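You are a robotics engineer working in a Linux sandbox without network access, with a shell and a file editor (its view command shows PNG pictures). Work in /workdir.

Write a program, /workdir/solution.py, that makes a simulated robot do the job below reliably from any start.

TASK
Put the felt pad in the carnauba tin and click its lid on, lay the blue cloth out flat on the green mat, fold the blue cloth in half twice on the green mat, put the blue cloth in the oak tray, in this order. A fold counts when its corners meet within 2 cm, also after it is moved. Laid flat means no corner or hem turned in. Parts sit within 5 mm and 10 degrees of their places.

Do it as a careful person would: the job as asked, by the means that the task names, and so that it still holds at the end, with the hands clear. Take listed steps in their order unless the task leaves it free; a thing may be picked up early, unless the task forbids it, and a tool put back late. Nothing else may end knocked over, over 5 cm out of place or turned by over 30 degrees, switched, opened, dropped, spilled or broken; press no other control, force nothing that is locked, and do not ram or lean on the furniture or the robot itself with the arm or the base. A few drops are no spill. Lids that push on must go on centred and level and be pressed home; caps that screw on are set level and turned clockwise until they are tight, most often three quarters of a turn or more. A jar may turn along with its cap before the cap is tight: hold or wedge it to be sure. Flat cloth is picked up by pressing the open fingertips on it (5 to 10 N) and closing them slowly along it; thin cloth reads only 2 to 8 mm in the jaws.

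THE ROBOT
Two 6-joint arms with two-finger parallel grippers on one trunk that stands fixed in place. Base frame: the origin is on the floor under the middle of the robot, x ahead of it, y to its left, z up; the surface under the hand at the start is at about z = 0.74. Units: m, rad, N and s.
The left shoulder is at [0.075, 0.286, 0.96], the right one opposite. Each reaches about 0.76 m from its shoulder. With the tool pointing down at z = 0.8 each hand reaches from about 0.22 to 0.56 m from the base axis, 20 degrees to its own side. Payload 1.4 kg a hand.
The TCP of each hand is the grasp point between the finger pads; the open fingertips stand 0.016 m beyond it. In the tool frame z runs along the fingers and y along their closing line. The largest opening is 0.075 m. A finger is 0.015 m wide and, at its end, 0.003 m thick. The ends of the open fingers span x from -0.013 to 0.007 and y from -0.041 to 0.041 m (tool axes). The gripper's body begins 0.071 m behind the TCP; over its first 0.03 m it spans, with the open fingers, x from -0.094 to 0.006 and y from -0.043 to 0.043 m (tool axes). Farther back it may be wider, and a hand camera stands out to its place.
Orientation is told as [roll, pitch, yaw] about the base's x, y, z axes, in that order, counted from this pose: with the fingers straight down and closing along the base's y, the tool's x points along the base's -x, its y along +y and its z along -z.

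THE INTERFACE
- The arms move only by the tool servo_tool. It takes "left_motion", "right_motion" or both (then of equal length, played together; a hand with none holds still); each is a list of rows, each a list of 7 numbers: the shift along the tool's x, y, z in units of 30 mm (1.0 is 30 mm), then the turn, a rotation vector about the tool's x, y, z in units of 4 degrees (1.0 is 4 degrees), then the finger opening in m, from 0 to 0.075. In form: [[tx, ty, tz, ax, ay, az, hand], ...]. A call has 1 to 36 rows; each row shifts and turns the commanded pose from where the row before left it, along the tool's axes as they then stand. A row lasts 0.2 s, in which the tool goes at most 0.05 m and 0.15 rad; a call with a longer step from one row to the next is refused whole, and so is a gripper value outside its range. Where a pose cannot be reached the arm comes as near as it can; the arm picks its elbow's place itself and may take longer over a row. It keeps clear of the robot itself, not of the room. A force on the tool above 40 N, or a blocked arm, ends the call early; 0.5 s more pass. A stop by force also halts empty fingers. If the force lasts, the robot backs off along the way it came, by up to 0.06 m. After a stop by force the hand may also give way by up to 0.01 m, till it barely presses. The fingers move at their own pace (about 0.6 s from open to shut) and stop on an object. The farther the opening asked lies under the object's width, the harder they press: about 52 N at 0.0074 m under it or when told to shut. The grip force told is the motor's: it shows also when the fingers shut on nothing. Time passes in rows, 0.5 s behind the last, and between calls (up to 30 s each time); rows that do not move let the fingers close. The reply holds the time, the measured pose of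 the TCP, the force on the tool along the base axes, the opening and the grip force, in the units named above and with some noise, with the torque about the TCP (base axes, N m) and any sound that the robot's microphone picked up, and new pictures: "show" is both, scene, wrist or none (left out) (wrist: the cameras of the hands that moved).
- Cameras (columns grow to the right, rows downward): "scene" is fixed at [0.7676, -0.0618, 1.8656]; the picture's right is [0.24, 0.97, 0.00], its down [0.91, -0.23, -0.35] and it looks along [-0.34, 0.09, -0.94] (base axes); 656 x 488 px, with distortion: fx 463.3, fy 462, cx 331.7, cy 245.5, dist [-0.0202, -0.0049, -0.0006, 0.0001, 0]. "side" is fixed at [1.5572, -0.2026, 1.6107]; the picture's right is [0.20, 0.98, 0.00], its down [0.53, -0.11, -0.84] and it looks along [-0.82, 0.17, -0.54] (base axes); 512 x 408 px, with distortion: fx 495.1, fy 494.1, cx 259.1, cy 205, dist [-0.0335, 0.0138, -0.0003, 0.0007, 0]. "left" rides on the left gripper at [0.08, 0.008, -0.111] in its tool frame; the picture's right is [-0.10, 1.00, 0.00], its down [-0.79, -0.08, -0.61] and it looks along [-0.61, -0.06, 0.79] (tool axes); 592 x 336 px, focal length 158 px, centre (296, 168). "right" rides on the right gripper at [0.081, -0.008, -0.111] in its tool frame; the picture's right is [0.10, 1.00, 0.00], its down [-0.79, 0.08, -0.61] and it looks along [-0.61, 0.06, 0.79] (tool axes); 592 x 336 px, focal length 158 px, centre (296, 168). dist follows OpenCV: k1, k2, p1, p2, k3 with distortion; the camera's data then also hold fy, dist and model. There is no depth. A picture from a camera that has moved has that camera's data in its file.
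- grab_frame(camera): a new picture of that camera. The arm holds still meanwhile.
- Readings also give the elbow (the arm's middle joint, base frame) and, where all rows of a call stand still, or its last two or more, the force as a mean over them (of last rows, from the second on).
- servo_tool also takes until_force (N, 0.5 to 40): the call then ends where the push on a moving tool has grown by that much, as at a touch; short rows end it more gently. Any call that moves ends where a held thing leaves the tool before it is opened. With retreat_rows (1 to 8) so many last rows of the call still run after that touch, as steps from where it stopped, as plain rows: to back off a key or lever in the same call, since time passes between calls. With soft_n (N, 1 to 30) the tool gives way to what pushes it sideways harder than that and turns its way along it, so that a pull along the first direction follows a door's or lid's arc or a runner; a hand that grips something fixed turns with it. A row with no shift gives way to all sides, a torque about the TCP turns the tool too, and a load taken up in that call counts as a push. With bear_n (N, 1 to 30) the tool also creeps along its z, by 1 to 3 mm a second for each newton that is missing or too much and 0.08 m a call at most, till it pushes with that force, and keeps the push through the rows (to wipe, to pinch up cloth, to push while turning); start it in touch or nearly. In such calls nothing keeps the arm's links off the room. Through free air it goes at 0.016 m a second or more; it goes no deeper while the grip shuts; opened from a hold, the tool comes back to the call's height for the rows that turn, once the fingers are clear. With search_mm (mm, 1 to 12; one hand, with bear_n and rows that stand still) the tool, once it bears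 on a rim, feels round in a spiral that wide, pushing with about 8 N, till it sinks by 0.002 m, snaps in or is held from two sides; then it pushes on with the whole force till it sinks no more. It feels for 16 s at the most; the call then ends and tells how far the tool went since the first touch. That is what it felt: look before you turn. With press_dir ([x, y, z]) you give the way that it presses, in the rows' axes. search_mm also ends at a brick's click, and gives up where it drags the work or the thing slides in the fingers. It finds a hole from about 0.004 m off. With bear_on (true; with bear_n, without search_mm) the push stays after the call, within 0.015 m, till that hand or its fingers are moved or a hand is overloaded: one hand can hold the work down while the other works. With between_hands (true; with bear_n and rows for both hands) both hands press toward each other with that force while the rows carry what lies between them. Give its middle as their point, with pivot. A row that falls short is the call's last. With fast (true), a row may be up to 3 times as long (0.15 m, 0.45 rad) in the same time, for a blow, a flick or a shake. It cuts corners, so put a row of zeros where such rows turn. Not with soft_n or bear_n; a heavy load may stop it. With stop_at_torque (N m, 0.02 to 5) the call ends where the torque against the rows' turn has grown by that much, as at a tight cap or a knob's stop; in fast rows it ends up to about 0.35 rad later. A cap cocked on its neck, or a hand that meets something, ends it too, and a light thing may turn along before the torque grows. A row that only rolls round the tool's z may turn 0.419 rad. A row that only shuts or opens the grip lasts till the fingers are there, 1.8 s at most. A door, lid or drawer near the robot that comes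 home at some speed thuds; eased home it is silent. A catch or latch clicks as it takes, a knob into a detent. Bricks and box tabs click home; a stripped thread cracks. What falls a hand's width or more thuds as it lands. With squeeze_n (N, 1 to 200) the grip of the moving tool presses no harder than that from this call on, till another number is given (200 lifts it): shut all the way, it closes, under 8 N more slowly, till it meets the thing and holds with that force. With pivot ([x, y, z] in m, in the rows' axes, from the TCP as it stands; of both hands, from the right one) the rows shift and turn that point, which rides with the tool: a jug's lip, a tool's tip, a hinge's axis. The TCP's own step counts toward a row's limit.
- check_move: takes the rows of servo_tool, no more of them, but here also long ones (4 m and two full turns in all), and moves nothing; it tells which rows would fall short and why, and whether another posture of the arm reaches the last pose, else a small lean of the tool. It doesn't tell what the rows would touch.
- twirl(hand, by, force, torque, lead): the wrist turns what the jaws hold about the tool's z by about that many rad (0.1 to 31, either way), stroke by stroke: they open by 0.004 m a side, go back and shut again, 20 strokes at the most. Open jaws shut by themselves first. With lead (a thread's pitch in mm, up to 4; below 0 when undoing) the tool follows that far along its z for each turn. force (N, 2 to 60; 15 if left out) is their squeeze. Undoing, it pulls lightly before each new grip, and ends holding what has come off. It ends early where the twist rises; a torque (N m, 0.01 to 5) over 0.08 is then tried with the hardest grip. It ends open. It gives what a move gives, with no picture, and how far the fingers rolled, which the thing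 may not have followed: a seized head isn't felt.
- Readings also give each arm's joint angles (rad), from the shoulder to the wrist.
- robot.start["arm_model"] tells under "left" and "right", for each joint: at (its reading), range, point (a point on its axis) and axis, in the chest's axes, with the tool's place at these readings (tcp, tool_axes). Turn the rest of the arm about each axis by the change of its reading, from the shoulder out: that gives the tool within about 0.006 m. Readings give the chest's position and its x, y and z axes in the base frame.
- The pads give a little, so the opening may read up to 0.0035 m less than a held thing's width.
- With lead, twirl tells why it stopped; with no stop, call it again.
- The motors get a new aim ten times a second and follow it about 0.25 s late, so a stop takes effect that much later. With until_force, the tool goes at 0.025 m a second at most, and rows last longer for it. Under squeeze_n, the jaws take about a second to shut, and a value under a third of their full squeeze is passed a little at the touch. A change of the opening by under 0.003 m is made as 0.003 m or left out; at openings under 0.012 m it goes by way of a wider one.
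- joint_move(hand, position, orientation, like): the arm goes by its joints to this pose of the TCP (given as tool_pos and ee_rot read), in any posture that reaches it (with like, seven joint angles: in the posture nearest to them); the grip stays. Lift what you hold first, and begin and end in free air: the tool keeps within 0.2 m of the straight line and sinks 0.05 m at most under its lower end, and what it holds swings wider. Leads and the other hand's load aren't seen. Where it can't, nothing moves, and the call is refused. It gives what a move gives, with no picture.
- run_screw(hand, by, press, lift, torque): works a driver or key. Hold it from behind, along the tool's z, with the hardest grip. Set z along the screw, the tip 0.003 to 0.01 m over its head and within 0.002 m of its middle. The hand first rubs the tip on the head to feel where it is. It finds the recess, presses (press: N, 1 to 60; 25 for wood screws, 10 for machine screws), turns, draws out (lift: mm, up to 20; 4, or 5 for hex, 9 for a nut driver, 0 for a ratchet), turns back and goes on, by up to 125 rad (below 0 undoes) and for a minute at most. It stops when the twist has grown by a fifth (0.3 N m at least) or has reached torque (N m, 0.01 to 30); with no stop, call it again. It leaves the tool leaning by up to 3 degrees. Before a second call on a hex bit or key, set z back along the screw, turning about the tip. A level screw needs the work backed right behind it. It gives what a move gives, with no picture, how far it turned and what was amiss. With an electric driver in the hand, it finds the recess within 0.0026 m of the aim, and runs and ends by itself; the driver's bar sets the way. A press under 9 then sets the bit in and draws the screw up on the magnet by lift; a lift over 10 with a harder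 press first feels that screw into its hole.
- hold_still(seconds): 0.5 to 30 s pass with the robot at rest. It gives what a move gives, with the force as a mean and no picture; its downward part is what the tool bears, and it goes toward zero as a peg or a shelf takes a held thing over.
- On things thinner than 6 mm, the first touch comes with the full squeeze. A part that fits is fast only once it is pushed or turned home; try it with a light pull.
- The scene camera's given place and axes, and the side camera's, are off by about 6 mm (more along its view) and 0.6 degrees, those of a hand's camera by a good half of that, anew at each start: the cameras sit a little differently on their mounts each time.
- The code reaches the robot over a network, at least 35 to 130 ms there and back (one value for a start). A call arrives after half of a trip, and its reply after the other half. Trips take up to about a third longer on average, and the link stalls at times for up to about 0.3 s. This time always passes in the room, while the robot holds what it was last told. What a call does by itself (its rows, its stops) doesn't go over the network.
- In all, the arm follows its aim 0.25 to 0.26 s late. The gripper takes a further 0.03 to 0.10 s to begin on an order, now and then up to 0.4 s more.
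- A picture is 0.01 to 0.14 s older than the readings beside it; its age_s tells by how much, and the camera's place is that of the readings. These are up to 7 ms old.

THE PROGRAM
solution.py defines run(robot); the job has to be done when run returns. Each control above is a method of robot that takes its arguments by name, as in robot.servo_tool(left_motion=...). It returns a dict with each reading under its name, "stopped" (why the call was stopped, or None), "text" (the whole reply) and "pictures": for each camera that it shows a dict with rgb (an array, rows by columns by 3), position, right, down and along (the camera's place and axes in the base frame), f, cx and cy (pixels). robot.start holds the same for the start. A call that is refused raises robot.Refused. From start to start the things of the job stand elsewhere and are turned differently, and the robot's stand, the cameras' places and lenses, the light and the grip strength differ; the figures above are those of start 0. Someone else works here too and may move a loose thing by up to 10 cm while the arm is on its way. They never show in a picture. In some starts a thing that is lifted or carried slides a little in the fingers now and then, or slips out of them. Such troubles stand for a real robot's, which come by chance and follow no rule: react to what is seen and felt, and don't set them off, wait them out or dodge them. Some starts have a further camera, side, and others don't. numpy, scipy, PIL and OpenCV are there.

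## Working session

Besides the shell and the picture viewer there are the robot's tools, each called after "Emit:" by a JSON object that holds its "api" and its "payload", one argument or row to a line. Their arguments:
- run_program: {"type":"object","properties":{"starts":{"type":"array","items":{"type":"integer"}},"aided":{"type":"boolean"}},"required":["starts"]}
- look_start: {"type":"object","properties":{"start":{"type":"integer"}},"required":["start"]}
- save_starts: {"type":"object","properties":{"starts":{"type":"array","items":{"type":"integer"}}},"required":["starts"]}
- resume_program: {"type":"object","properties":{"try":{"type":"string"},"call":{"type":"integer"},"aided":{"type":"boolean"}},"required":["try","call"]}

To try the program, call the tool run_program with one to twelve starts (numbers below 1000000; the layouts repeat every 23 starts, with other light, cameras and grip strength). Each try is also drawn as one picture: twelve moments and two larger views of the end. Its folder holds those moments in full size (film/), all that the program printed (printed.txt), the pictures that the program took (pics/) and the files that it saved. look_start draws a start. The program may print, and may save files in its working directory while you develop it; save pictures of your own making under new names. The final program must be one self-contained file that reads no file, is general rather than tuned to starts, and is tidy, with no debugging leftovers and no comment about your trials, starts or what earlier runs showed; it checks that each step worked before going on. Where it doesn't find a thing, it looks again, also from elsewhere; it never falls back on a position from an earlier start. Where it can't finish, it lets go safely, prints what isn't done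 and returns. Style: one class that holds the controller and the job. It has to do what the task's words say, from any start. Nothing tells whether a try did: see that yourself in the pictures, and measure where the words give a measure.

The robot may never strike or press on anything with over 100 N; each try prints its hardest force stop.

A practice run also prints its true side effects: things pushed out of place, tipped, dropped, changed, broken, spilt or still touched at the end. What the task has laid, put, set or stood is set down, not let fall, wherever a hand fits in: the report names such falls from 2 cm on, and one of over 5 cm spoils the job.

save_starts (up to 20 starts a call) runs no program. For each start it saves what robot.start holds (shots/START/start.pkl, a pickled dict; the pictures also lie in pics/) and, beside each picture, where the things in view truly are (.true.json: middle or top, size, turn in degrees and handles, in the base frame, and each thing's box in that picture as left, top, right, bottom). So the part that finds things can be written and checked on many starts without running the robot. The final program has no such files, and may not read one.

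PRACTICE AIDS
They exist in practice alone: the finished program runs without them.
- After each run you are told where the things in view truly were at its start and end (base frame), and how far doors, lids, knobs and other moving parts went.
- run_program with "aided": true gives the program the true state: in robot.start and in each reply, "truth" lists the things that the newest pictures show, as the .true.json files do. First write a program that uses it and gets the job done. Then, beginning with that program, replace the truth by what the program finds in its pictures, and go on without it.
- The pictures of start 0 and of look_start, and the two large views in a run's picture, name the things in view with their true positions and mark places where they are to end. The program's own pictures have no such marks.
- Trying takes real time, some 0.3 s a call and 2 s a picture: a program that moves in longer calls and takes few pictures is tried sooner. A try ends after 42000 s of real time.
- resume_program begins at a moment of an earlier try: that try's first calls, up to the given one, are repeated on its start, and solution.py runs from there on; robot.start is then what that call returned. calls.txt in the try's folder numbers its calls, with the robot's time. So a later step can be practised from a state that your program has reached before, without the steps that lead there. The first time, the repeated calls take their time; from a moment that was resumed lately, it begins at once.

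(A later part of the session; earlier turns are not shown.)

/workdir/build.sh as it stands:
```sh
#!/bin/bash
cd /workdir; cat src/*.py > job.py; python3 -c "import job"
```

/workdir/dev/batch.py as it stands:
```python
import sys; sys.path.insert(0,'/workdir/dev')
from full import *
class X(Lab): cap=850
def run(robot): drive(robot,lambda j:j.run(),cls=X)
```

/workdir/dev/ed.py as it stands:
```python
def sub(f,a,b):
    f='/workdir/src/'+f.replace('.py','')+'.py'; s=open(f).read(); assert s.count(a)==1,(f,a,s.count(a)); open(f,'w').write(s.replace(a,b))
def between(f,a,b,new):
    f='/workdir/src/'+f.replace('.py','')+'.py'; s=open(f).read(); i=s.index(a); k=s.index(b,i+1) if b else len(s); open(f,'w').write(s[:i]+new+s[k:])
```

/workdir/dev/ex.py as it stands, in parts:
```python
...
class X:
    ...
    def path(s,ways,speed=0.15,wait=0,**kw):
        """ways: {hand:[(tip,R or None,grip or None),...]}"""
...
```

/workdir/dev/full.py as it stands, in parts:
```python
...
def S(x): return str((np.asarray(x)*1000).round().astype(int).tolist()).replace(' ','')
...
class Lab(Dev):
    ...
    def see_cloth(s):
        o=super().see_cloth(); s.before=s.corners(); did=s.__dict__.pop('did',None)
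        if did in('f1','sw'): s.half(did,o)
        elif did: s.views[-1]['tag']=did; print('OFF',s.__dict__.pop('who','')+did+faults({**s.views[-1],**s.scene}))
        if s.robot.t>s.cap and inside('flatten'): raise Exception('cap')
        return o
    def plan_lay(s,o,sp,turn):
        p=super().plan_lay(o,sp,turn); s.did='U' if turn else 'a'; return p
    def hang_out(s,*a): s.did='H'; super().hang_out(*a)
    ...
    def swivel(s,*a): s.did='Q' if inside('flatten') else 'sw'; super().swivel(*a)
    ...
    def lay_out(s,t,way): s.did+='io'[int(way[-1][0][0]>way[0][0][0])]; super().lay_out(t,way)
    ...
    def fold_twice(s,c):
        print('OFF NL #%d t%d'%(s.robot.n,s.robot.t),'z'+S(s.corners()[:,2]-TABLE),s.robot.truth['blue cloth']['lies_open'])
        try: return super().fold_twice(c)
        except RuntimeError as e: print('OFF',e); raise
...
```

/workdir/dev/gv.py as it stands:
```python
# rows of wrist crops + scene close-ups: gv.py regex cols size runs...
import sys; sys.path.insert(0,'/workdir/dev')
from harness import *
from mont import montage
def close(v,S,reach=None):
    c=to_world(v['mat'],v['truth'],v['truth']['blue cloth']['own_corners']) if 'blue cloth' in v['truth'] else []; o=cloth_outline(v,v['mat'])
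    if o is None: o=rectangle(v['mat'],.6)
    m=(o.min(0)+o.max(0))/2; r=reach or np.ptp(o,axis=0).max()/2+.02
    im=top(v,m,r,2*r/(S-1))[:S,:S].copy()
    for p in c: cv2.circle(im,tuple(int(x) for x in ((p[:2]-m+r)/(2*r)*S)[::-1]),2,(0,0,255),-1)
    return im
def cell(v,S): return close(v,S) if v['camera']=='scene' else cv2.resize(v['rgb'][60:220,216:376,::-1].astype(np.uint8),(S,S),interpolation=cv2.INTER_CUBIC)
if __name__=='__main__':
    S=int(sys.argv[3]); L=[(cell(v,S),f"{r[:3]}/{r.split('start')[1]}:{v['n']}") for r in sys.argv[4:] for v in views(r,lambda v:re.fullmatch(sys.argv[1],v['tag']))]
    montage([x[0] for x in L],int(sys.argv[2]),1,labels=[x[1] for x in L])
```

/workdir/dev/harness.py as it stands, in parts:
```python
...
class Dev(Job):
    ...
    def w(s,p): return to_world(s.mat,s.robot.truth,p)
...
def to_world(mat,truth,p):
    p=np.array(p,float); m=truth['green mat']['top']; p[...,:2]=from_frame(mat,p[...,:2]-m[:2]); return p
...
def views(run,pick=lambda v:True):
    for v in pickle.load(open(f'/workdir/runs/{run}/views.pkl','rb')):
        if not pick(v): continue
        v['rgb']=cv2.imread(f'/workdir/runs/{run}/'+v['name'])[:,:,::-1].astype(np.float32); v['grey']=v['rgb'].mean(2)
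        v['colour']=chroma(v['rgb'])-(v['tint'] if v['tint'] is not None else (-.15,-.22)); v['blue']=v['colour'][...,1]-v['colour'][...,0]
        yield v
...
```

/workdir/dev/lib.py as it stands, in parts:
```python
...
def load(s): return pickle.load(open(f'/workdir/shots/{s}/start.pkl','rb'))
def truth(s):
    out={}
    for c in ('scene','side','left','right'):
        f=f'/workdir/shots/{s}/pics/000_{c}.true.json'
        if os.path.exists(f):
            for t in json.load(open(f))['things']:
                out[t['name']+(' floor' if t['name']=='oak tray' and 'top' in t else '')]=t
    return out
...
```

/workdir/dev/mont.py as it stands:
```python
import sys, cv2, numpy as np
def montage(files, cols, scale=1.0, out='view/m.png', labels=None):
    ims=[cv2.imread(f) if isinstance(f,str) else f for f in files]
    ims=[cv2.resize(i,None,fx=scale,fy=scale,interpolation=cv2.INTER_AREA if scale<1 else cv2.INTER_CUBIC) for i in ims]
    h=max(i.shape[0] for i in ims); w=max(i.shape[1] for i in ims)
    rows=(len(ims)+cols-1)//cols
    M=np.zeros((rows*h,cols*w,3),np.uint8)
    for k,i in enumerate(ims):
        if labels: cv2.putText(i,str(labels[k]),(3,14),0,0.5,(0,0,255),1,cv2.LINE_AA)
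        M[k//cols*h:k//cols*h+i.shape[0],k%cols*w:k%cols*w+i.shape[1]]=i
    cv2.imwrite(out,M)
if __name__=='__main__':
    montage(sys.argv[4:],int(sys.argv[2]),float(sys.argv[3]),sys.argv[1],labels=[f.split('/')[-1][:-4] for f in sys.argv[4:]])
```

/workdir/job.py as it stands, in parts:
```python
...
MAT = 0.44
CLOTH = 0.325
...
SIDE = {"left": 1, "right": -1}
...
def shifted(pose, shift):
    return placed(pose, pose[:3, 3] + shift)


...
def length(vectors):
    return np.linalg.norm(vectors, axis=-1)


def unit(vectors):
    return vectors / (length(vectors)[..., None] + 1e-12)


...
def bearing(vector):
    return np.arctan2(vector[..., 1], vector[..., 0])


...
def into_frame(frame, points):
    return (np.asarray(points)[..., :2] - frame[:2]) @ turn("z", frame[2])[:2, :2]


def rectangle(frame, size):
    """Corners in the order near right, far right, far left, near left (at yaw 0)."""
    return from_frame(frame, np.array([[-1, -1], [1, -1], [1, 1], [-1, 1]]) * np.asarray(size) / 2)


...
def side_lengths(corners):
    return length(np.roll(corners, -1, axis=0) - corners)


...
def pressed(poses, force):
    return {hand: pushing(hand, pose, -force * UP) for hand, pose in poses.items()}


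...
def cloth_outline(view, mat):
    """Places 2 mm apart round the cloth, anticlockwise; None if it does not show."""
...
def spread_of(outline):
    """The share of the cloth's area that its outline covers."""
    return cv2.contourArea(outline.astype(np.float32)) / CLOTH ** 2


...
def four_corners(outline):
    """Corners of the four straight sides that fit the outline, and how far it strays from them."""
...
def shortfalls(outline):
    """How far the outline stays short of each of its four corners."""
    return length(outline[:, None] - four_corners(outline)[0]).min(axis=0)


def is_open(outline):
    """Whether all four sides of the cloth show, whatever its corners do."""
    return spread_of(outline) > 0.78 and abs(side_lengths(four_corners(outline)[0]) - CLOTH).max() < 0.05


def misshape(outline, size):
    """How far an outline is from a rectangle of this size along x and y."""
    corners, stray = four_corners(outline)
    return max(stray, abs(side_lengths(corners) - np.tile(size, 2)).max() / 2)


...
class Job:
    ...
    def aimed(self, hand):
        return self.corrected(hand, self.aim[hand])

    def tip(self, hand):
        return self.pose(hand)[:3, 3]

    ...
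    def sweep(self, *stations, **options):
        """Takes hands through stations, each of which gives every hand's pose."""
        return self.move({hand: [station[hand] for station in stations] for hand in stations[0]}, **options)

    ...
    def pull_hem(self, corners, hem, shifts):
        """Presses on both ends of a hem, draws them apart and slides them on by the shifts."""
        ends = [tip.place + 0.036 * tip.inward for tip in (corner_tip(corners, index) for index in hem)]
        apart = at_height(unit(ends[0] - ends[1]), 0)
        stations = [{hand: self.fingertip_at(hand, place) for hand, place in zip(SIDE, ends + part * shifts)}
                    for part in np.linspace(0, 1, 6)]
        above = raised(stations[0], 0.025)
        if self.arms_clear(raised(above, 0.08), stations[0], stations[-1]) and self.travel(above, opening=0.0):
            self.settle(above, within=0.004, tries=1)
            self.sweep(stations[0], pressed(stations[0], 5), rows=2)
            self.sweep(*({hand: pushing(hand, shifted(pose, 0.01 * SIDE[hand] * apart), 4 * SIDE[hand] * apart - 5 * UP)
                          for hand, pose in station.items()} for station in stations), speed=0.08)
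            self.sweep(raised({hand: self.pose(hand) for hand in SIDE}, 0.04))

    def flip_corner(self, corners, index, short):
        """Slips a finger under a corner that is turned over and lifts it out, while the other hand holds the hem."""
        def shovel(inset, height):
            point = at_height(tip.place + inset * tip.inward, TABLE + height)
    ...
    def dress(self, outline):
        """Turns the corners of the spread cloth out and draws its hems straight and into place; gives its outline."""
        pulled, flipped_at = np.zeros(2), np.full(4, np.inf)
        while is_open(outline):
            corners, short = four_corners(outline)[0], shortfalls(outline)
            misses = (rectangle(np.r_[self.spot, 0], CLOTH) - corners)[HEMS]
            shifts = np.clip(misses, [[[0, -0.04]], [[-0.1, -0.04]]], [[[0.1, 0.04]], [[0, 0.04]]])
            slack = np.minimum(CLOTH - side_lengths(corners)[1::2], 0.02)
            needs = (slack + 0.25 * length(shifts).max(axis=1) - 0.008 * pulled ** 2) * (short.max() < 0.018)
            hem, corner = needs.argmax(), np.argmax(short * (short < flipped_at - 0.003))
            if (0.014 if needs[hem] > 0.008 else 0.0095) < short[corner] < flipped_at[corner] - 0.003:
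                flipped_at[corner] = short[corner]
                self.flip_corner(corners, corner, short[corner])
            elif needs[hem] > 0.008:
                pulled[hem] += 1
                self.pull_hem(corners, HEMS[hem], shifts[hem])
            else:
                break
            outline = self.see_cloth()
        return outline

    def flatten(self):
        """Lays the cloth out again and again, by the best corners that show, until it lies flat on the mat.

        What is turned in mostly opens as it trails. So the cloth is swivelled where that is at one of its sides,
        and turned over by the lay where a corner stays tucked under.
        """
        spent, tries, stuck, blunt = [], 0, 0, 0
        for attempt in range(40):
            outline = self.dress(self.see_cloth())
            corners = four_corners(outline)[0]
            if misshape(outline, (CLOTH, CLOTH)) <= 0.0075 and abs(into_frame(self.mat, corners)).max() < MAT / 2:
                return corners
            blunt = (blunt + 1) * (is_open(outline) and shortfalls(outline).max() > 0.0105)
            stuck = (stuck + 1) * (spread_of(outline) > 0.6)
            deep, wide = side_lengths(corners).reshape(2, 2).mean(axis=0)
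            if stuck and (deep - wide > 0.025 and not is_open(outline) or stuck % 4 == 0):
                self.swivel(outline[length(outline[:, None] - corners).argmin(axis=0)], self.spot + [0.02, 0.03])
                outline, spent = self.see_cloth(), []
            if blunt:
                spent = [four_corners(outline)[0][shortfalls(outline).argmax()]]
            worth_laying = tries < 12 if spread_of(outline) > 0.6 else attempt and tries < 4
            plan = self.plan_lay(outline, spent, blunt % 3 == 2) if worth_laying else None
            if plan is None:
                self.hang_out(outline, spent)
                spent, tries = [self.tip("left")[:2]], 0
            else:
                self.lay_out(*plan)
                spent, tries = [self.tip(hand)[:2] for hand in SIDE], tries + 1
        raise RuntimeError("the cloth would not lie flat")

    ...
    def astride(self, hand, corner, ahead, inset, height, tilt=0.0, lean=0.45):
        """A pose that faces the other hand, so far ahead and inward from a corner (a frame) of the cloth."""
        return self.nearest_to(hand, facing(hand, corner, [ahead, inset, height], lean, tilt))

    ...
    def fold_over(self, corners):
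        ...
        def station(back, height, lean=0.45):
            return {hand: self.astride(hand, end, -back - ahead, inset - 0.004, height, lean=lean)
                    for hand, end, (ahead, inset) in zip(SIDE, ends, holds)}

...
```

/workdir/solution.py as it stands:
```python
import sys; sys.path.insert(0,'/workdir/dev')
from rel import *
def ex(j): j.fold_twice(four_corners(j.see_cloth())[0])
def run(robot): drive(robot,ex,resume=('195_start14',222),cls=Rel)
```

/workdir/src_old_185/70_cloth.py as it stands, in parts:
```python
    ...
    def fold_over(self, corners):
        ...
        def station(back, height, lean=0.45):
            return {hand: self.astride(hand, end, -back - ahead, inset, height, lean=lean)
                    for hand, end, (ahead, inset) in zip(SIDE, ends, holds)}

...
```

View /workdir/view/m.png

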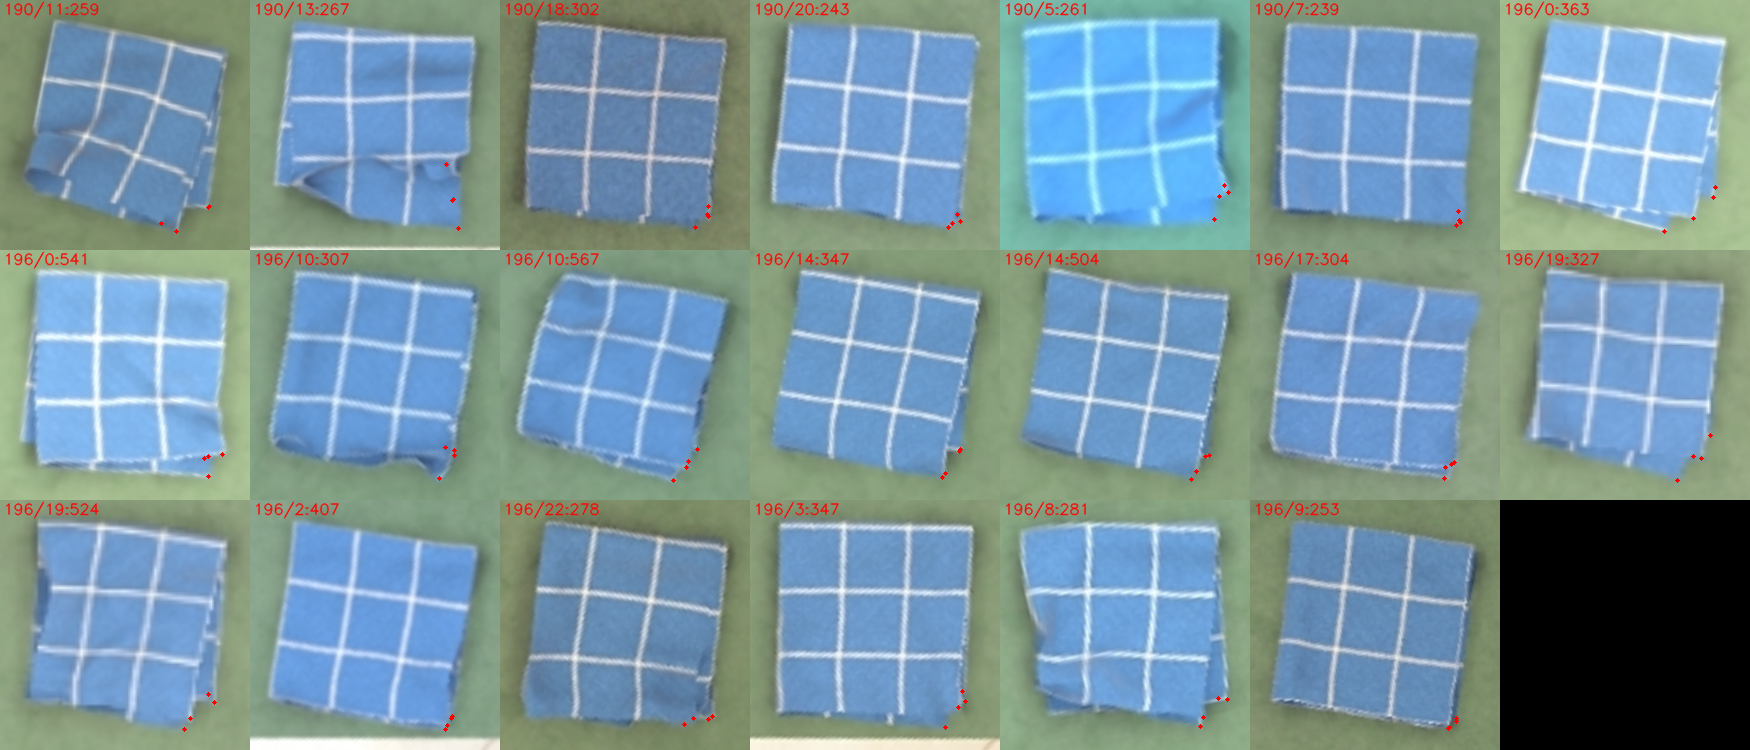

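```bash
cd /workdir; cat > dev/t.py <<'E'
import re,glob,numpy as np,json
Q=[]
for p in sorted(glob.glob('runs/190_*')+glob.glob('runs/196_*')+glob.glob('runs/197_*')):
    T=[l for l in open(p+'/log.txt') if l.startswith('OFF')]
    for a,b in zip(T,T[1:]):
        if (a.startswith('OFF e ') or a.startswith('OFF up')) and 'saw' in b: Q.append(np.array([[0,0,0]]+json.loads(b.split()[-1]),float))
Q=np.array(Q)
D=lambda q:np.linalg.norm(q[:,:,None,:2]-q[:,None,:,:2],axis=-1).max((1,2)).round().astype(int)
print(D(Q))
d=Q[:,2:].mean(1)-Q[:,:2].mean(1); print(d[:,:2].T.round(),np.median(d,0))
for s in ([-8,4,0],[-11,6,0],[-13,8,0]):
    q=Q.copy(); q[:,2:]+=s; print(s,D(q),(D(q)<=19).sum())
q=Q.copy(); q[:,2:]-=d[:,None]; print('ideal',D(q),(D(q)<=19).sum())
print('bottom pair',np.linalg.norm(Q[:,1,:2],axis=1).round()); print('top pair',(Q[:,2]-Q[:,3])[:,:2].T)
E
python dev/t.py
```

```text
[47 58 21 14 29 12 62 22 28 36 30 26 17 51 36 14 25 35 32 12 25]
[[ 26.  -3.  10.   8.  12.   7.  34.   6.  10.  19.  24.  18.  10.  23.
   24.  10.   4.  18.  19.   8.   7.]
 [-32.  -0.  -4.  -7.  -1.   0. -28.   8.  -9.  -8. -12. -10.  -6.  -8.
  -18.  -4. -18. -10. -18.  -6.   8.]] [10.5 -8.   3. ]
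[-8, 4, 0] [39 58 14  7 25  8 54 23 28 27 21 17 10 42 27  5 19 26 24  3 26] 8
[-11, 6, 0] [36 58 14  8 25 11 50 27 28 24 17 14 10 38 24  5 17 22 20  5 29] 9
[-13, 8, 0] [34 58 14 10 25 14 47 29 28 21 14 11 10 35 21  8 16 21 17  8 32] 10
ideal [16 58 14  7 25  7 30 22 28 17  4  8 10 29 11  4  9 21  8  3 25] 13
bottom pair [ 1.  1.  7.  7. 10.  7.  9.  4.  4. 14.  2.  4.  3. 24.  8.  2.  5.  9.
  7.  3.  9.]
top pair [[  4.  55.  10.   3.  22.   3.  16.  19.  28. -15.   3.   7.  10. -23.
   10.   4.   6.  18.   7.   1.  19.]
 [ 15.  18. -10.  -3. -12.  -4. -25. -12.  -1.   9.  -2.  -4.   1.  18.
   -4.   0.  -7. -10.  -3.  -1. -16.]]
```

```bash
cd /workdir; cat > dev/sk.py <<'E'
import sys; sys.path.insert(0,'/workdir/dev')
from gv import *
import glob
from full import S
L=[];N=[];R=[]
for p in sorted(sum([glob.glob(f'/workdir/runs/{n}_*') for n in sys.argv[1:]],[])):
    r=os.path.basename(p); V=pickle.load(open(p+'/views.pkl','rb'))
    for i,v in enumerate(V):
        if v['tag']=='f1':
            C=lambda v:to_world(v['mat'],v['truth'],v['truth']['blue cloth']['own_corners'])
            fl=[w for w in V[:i] if w['camera']=='scene'][-1]
            fl,f=views(r,lambda w:w['n'] in(fl['n'],v['n']))
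            c=four_corners(cloth_outline(fl,f['mat']))[0]; a=C(fl); o=length(a[:,None,:2]-c).argmin(0); a=a[o]; e=C(f)[o]
            if length(e[0]-e[1])>.06 or length(e[2]-e[3])>.06: continue
            def skew(c): u=unit((c[2]+c[3]-c[0]-c[1])[:2]); return ((c[0]+c[3]-c[1]-c[2])[:2]/2)@u
            m=np.array([e[3]-e[2],e[0]-e[1]]); yaw=bearing((c[2]+c[3]-c[0]-c[1])[:2])-np.pi/2
            print(r[:3]+'/'+r.split('start')[1],v['n'],'skew',S(skew(a)),S(skew(c)),'yaw %.2f'%yaw,'near-far',S(m[:,:2]),'z',S(e[:,2]-TABLE),'hems',S(side_lengths(a[:,:2])[[3,1]]),S(side_lengths(e[:,:2])[[3,1]]))
            R.append([m[:,1].mean(),skew(a),skew(c),m[0,0]-m[1,0],yaw])
            if length(m[:,:2]).max()>.0125: L+=[close(fl,250),close(f,250)]; N+=[r[:3]+'/'+r.split('start')[1]+':%d'%v['n'],'']
print(np.corrcoef(np.array(R).T)[0]); montage(L,6,1,labels=N)
E
python dev/sk.py 189 190 196 197
```

```text
189/1 171 skew 2 5 yaw -0.01 near-far [[-3,1],[-3,2]] z [2,7,9,1] hems [321,320] [323,324]
189/12 312 skew 3 2 yaw -0.04 near-far [[-1,-1],[-3,5]] z [4,7,8,3] hems [319,316] [317,323]
189/15 191 skew 3 3 yaw -0.00 near-far [[4,2],[-2,-4]] z [1,5,5,1] hems [325,316] [326,320]
189/16 350 skew 4 3 yaw 0.03 near-far [[-3,5],[-3,3]] z [2,8,1,1] hems [324,320] [326,324]
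189/17 273 skew -4 -6 yaw 0.01 near-far [[-2,-2],[-2,-4]] z [2,2,10,8] hems [322,324] [324,322]
189/2 251 skew -4 -6 yaw 0.00 near-far [[-3,1],[-3,-1]] z [11,13,8,2] hems [320,320] [323,321]
189/21 215 skew 8 8 yaw -0.01 near-far [[-2,9],[2,4]] z [1,8,4,1] hems [321,322] [328,323]
189/4 228 skew 6 4 yaw 0.00 near-far [[15,-3],[-3,-3]] z [2,8,4,1] hems [319,324] [325,325]
189/6 229 skew -5 -9 yaw -0.00 near-far [[-4,3],[12,9]] z [10,5,7,2] hems [325,322] [324,328]
190/11 202 skew 0 -1 yaw -0.00 near-far [[-2,6],[-1,1]] z [12,15,9,1] hems [323,322] [324,319]
190/13 211 skew 0 1 yaw -0.00 near-far [[-5,-2],[0,0]] z [4,6,7,1] hems [319,319] [321,323]
190/18 248 skew 0 -1 yaw 0.01 near-far [[1,1],[2,-4]] z [1,11,3,1] hems [320,320] [327,322]
190/20 185 skew 2 1 yaw 0.01 near-far [[-3,1],[-2,6]] z [4,8,9,1] hems [322,322] [322,327]
190/22 210 skew 0 -1 yaw 0.01 near-far [[0,-2],[-2,-3]] z [3,3,6,4] hems [321,324] [326,325]
190/5 201 skew -14 -9 yaw 0.00 near-far [[1,-5],[4,-17]] z [6,21,4,1] hems [322,306] [322,310]
190/7 186 skew 5 8 yaw 0.01 near-far [[-3,4],[-2,8]] z [3,3,3,3] hems [323,320] [321,325]
196/0 305 skew 2 2 yaw -0.06 near-far [[18,-11],[-2,-11]] z [1,4,6,5] hems [324,326] [325,325]
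196/0 487 skew 2 2 yaw -0.00 near-far [[-3,2],[-1,0]] z [6,11,12,1] hems [324,318] [325,323]
196/10 252 skew -3 -5 yaw -0.02 near-far [[2,3],[3,-5]] z [9,16,18,3] hems [320,315] [324,316]
196/10 513 skew -11 -7 yaw -0.03 near-far [[0,-5],[5,-10]] z [10,21,2,2] hems [319,312] [320,315]
196/14 290 skew -4 -5 yaw 0.00 near-far [[0,0],[-1,-3]] z [7,7,11,6] hems [322,325] [326,323]
196/14 448 skew -1 -1 yaw -0.01 near-far [[1,-1],[-2,-3]] z [5,5,11,3] hems [324,314] [325,323]
196/17 247 skew -2 1 yaw 0.01 near-far [[-2,0],[-1,-2]] z [2,5,6,1] hems [326,322] [327,325]
196/19 269 skew -10 -10 yaw -0.01 near-far [[16,-16],[-11,-20]] z [9,13,4,7] hems [323,319] [324,319]
196/19 471 skew -12 -6 yaw -0.00 near-far [[2,1],[8,-14]] z [6,22,14,3] hems [316,314] [325,310]
196/2 349 skew 5 6 yaw 0.01 near-far [[0,7],[1,2]] z [1,2,15,5] hems [322,313] [322,317]
196/22 223 skew 7 2 yaw 0.03 near-far [[4,4],[-3,0]] z [1,7,15,1] hems [319,319] [325,321]
196/3 295 skew -12 -7 yaw -0.00 near-far [[9,-16],[7,-12]] z [1,15,17,6] hems [319,322] [317,321]
196/8 226 skew 13 3 yaw -0.02 near-far [[4,3],[-13,3]] z [8,11,6,5] hems [310,312] [318,318]
196/9 194 skew 4 2 yaw 0.01 near-far [[3,13],[-2,2]] z [1,11,21,3] hems [320,315] [326,315]
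197/14 246 skew -11 -8 yaw 0.04 near-far [[0,-8],[-3,-8]] z [1,2,10,9] hems [319,321] [326,326]
[ 1.     0.719  0.641 -0.419  0.221]
```

View /workdir/view/m.png

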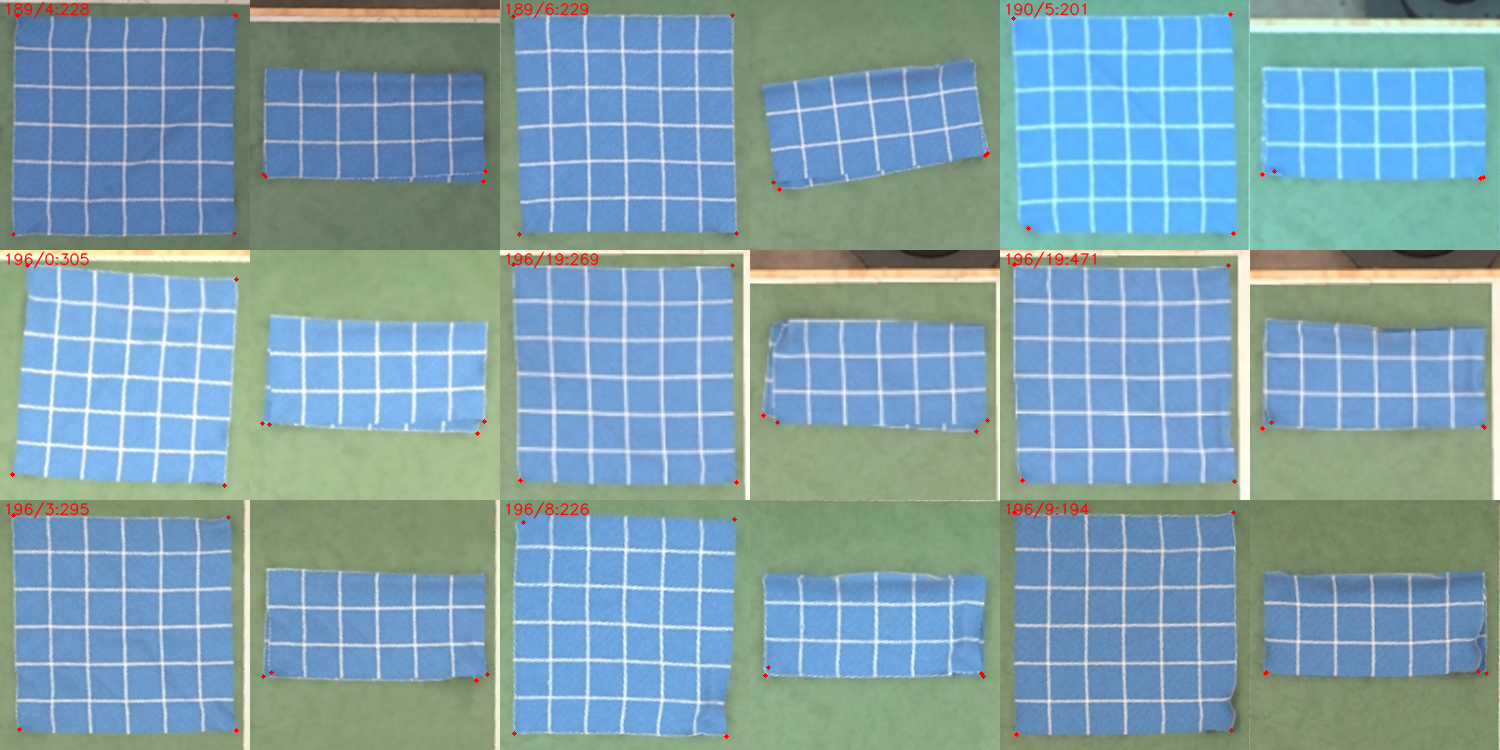

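```bash
cd /workdir; cat > dev/t.py <<'E'
import sys; sys.path.insert(0,'/workdir/dev')
from gv import *
import glob
from full import S
R=[]
def skew(c): u=unit((c[2]+c[3]-c[0]-c[1])[:2]); return ((c[0]+c[3]-c[1]-c[2])[:2]/2)@u
for p in sorted(sum([glob.glob(f'/workdir/runs/{n}_*') for n in sys.argv[1:]],[])):
    r=os.path.basename(p); V=[v for v in pickle.load(open(p+'/views.pkl','rb')) if v['camera']=='scene']; out=[]
    for a,b in zip(V,V[1:]):
        if b['tag']=='P':
            a,b=views(r,lambda w:w['n'] in(a['n'],b['n'])); c,d=[four_corners(cloth_outline(v,v['mat']))[0] for v in(a,b)]
            spot=np.clip([0.44, 0], a['mat'][:2] - 0.035, a['mat'][:2] + 0.03); m=(rectangle(np.r_[spot,0],CLOTH)-c)[HEMS].mean(1); mv=(d-c)[HEMS].mean(1)
            out.append(f"{S(skew(c))}>{S(skew(d))} m{S(m[:,1])} v{S(mv[:,1])}")
    print(r[:3]+'/'+r.split('start')[1],' | '.join(out))
E
python dev/t.py 196
```

```text
196/0 0>2 m[21,5] v[-1,5] | 4>0 m[1,-13] v[7,-2] | 0>2 m[-6,-11] v[5,1]
196/10 0>2 m[9,8] v[2,7] | 2>-5 m[8,1] v[6,1] | -7>-5 m[-22,15] v[-12,30] | -5>-7 m[-10,-15] v[0,-2]
196/14 -8>-6 m[-23,-2] v[-4,2] | -6>-7 m[-19,-4] v[-5,0] | -3>-5 m[-9,-5] v[0,-1] | 2>3 m[7,-1] v[1,1] | 3>-1 m[6,-2] v[4,-2]
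196/17 -13>1 m[-1,13] v[5,17]
196/19 -16>-13 m[-22,1] v[-5,5] | -13>-10 m[-17,-3] v[1,7] | -16>-6 m[-34,-2] v[-3,7] | -6>-6 m[-31,-9] v[-10,8]
196/2 -10>-2 m[-27,54] v[4,51] | -2>-3 m[-31,3] v[-4,-2] | -7>-1 m[-15,-3] v[-2,6] | 9>6 m[-10,8] v[-2,-4] | 6>6 m[-8,13] v[-3,21]
196/22 7>2 m[-12,-3] v[-2,-3] | -14>-10 m[-14,10] v[0,3]
196/3 -3>-2 m[-25,20] v[-13,31] | -2>-6 m[-12,-11] v[6,-1] | -8>-5 m[-22,-4] v[-1,2] | -5>-7 m[-21,-6] v[-6,2]
196/4 
196/6 6>3 m[42,13] v[0,1] | 1>3 m[43,11] v[19,5] | 5>8 m[11,6] v[0,3] | 8>5 m[11,3] v[3,0] | -3>-2 m[4,2] v[0,1] | -4>0 m[5,1] v[-5,-3]
196/8 9>6 m[2,-33] v[8,-1] | 6>1 m[-6,-33] v[-8,-27]
196/9 -4>1 m[14,9] v[6,14] | 1>2 m[7,-5] v[12,0]
```

```bash
cd /workdir; cat > dev/t.py <<'E'
import sys; sys.path.insert(0,'/workdir/dev')
from gv import *
L=[];N=[]
for r,a,b in [('190_start11',209,258),('190_start13',218,266),('196_start10',259,306),('196_start19',478,523),('196_start22',230,277)]:
    V=list(views(r,lambda v:a<=v['n']<=b))[:8]
    for v in V:
        L.append(close(v,216) if v['camera']=='scene' else cv2.resize(v['rgb'][50:240,201:391,::-1].astype(np.uint8),(216,216),interpolation=cv2.INTER_CUBIC)); N.append(r.split('start')[1]+':%d %s %s'%(v['n'],v['camera'][0],v.get('label','')))
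montage(L,8,1,labels=N)
E
python dev/t.py
```

```text
(no output)
```

View /workdir/view/m.png

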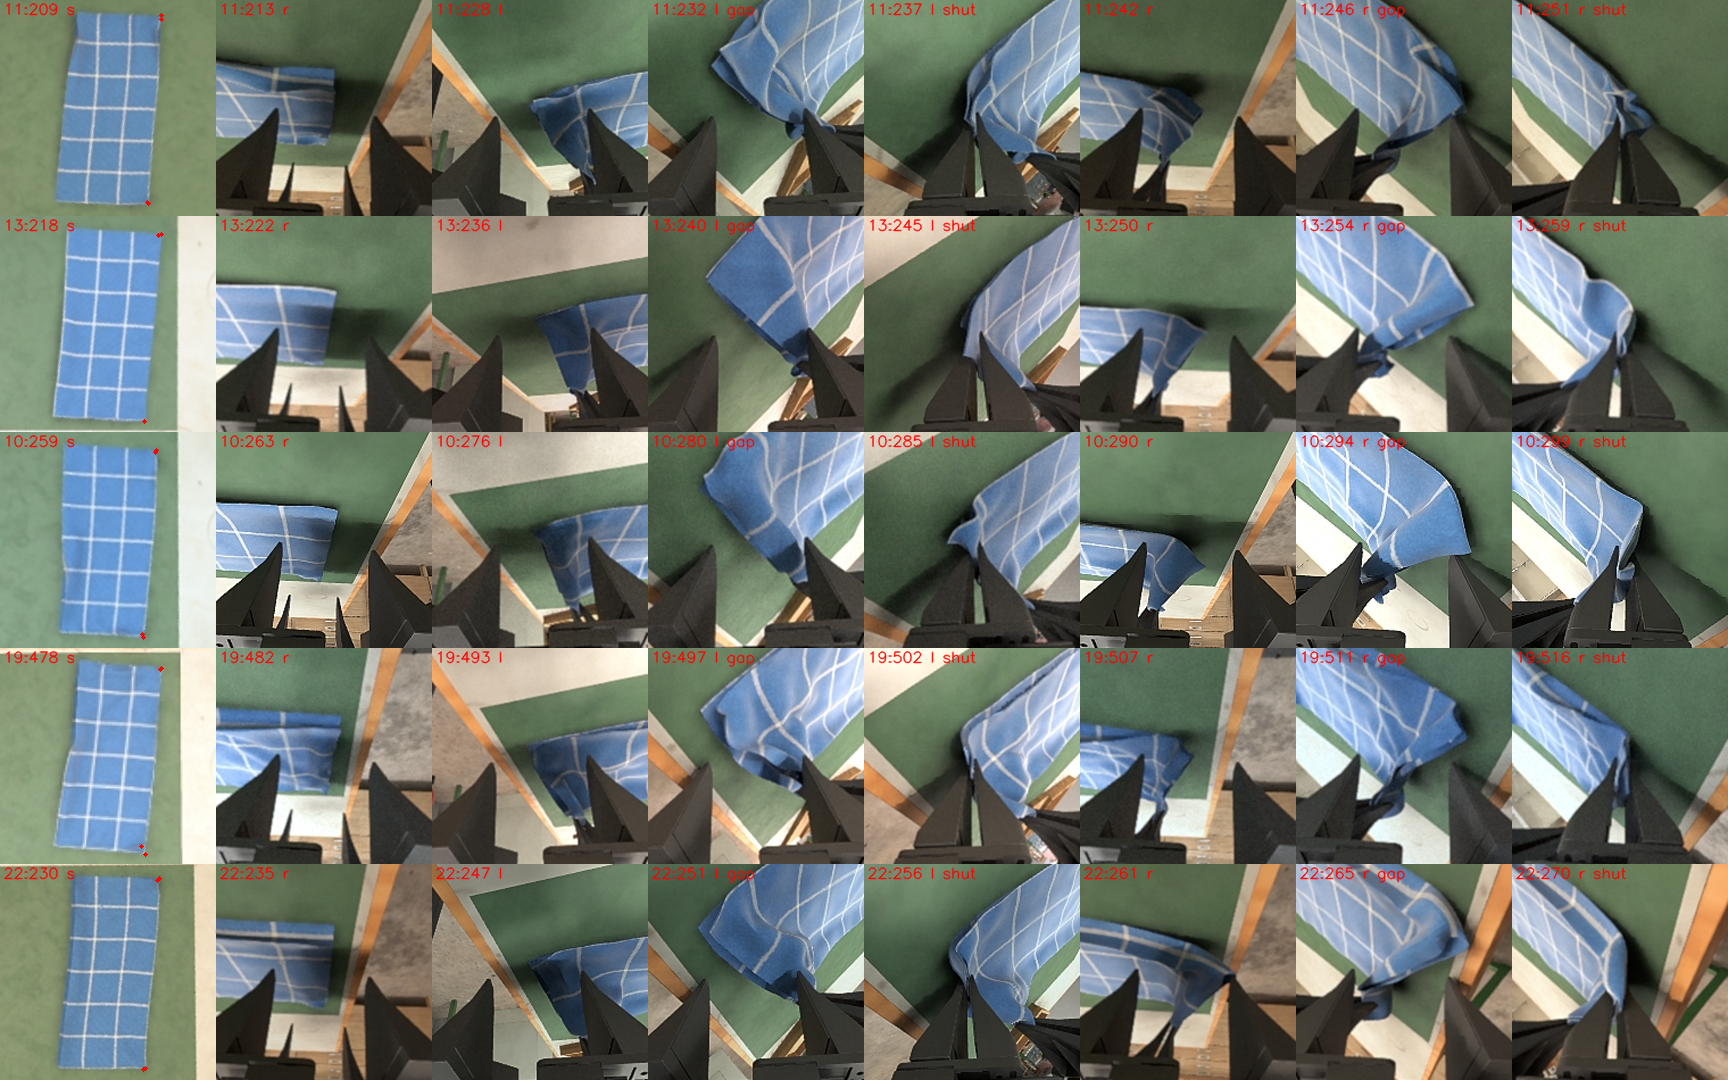

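```bash
cd /workdir/dev && cat > e.py <<'E'
from ed import *
f='70_cloth'
between(f,'        spent, tries, stuck, blunt = [], 0, 0, 0','        raise RuntimeError("the cloth would not lie flat")','''        spent, tries, doubt = [], 0, 0
        for attempt in range(40):
            outline = self.dress(self.see_cloth())
            corners, short, spread = four_corners(outline)[0], shortfalls(outline), spread_of(outline)
            if misshape(outline, (CLOTH, CLOTH)) <= 0.0075 and abs(into_frame(self.mat, corners)).max() < MAT / 2:
                return corners
            tries += 1
            worth_laying = tries <= 12 if spread > 0.6 else attempt and tries <= 4
            deep, wide = side_lengths(corners).reshape(2, 2).min(axis=0)
            if worth_laying and spread > 0.7 and deep - wide > 0.03:
                self.swivel(outline[length(outline[:, None] - corners).argmin(axis=0)], self.spot + [0.02, 0.03])
                spent = []
                continue
            doubt = (doubt + 1) * (spread > 0.7)
            if is_open(outline) and short.max() > 0.0105:
                spent, doubt = [corners[short.argmax()]], doubt + (short.max() > 0.015)
            plan = self.plan_lay(outline, spent, doubt >= 3) if worth_laying else None
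            if plan is None:
                self.hang_out(outline, spent)
                spent, tries = [self.tip("left")[:2]], 0
            else:
                self.lay_out(*plan)
                spent, doubt = [self.tip(hand)[:2] for hand in SIDE], doubt * (doubt < 3)
''')
sub(f,'''            self.sweep(stations[0], pressed(stations[0], 5), rows=2)
''','''            self.sweep(stations[0], pressed(stations[0], 5), rows=2)
            goals = shifts + [self.tip(hand)[:2] for hand in SIDE]
''')
sub(f,'''for station in stations), speed=0.08)
''','''for station in stations), speed=0.08)
            for _ in range(2):
                lags = np.clip(goals - [self.tip(hand)[:2] for hand in SIDE], -0.02, 0.02)
                self.sweep({hand: shifted(self.aimed(hand), [lag, lags[:, 1].mean(), 0])
                            for hand, lag in zip(SIDE, lags[:, 0])}, speed=0.08)
''')
sub(f,'''            needs = (slack + 0.25 * length(shifts).max(axis=1) - 0.008 * pulled ** 2) * (short.max() < 0.018)
''','''            needs = slack + 0.25 * length(shifts).max(axis=1) + 3 * max(abs(shear_of(corners)) - 0.002, 0)
            needs = (needs - 0.008 * pulled ** 2) * (short.max() < 0.018)
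''')
sub('42_cloth_vision','''def is_open(outline):''','''def shear_of(corners):
    """How far the near side of a parallelogram is offset along the far one."""
    return (length(corners[3] - corners[1]) - length(corners[2] - corners[0])) / np.sqrt(2)


def is_open(outline):''')
sub(f,'''            return {hand: self.astride(hand, end, -back - ahead, inset - 0.004, height, lean=lean)
                    for hand, end, (ahead, inset) in zip(SIDE, ends, holds)}''','''            return {hand: self.astride(hand, end, -back - ahead, inset, height, lean=lean)
                    for hand, end, (ahead, inset) in zip(SIDE, ends, holds + UNFURLING)}''')
sub('10_head','HEMS = ','''UNFURLING = np.array([[0.01, -0.009], [0.005, 0.0]])  # how far a let-go end falls ahead and outward: left, right
HEMS = ''')
E
python e.py; cd ..; ./build.sh
python - <<'E'
s=open('/workdir/dev/full.py').read()
s=s.replace("s.robot.truth['blue cloth']['lies_open'])\n        try: return","s.robot.truth['blue cloth']['lies_open'],'sk'+S(shear_of(c)))\n        try: return")
open('/workdir/dev/full.py','w').write(s)
E
sed -i 's/cap=850/cap=800/' dev/batch.py; cp dev/batch.py solution.py; python -c "import job"
```

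```text
(no output)
```

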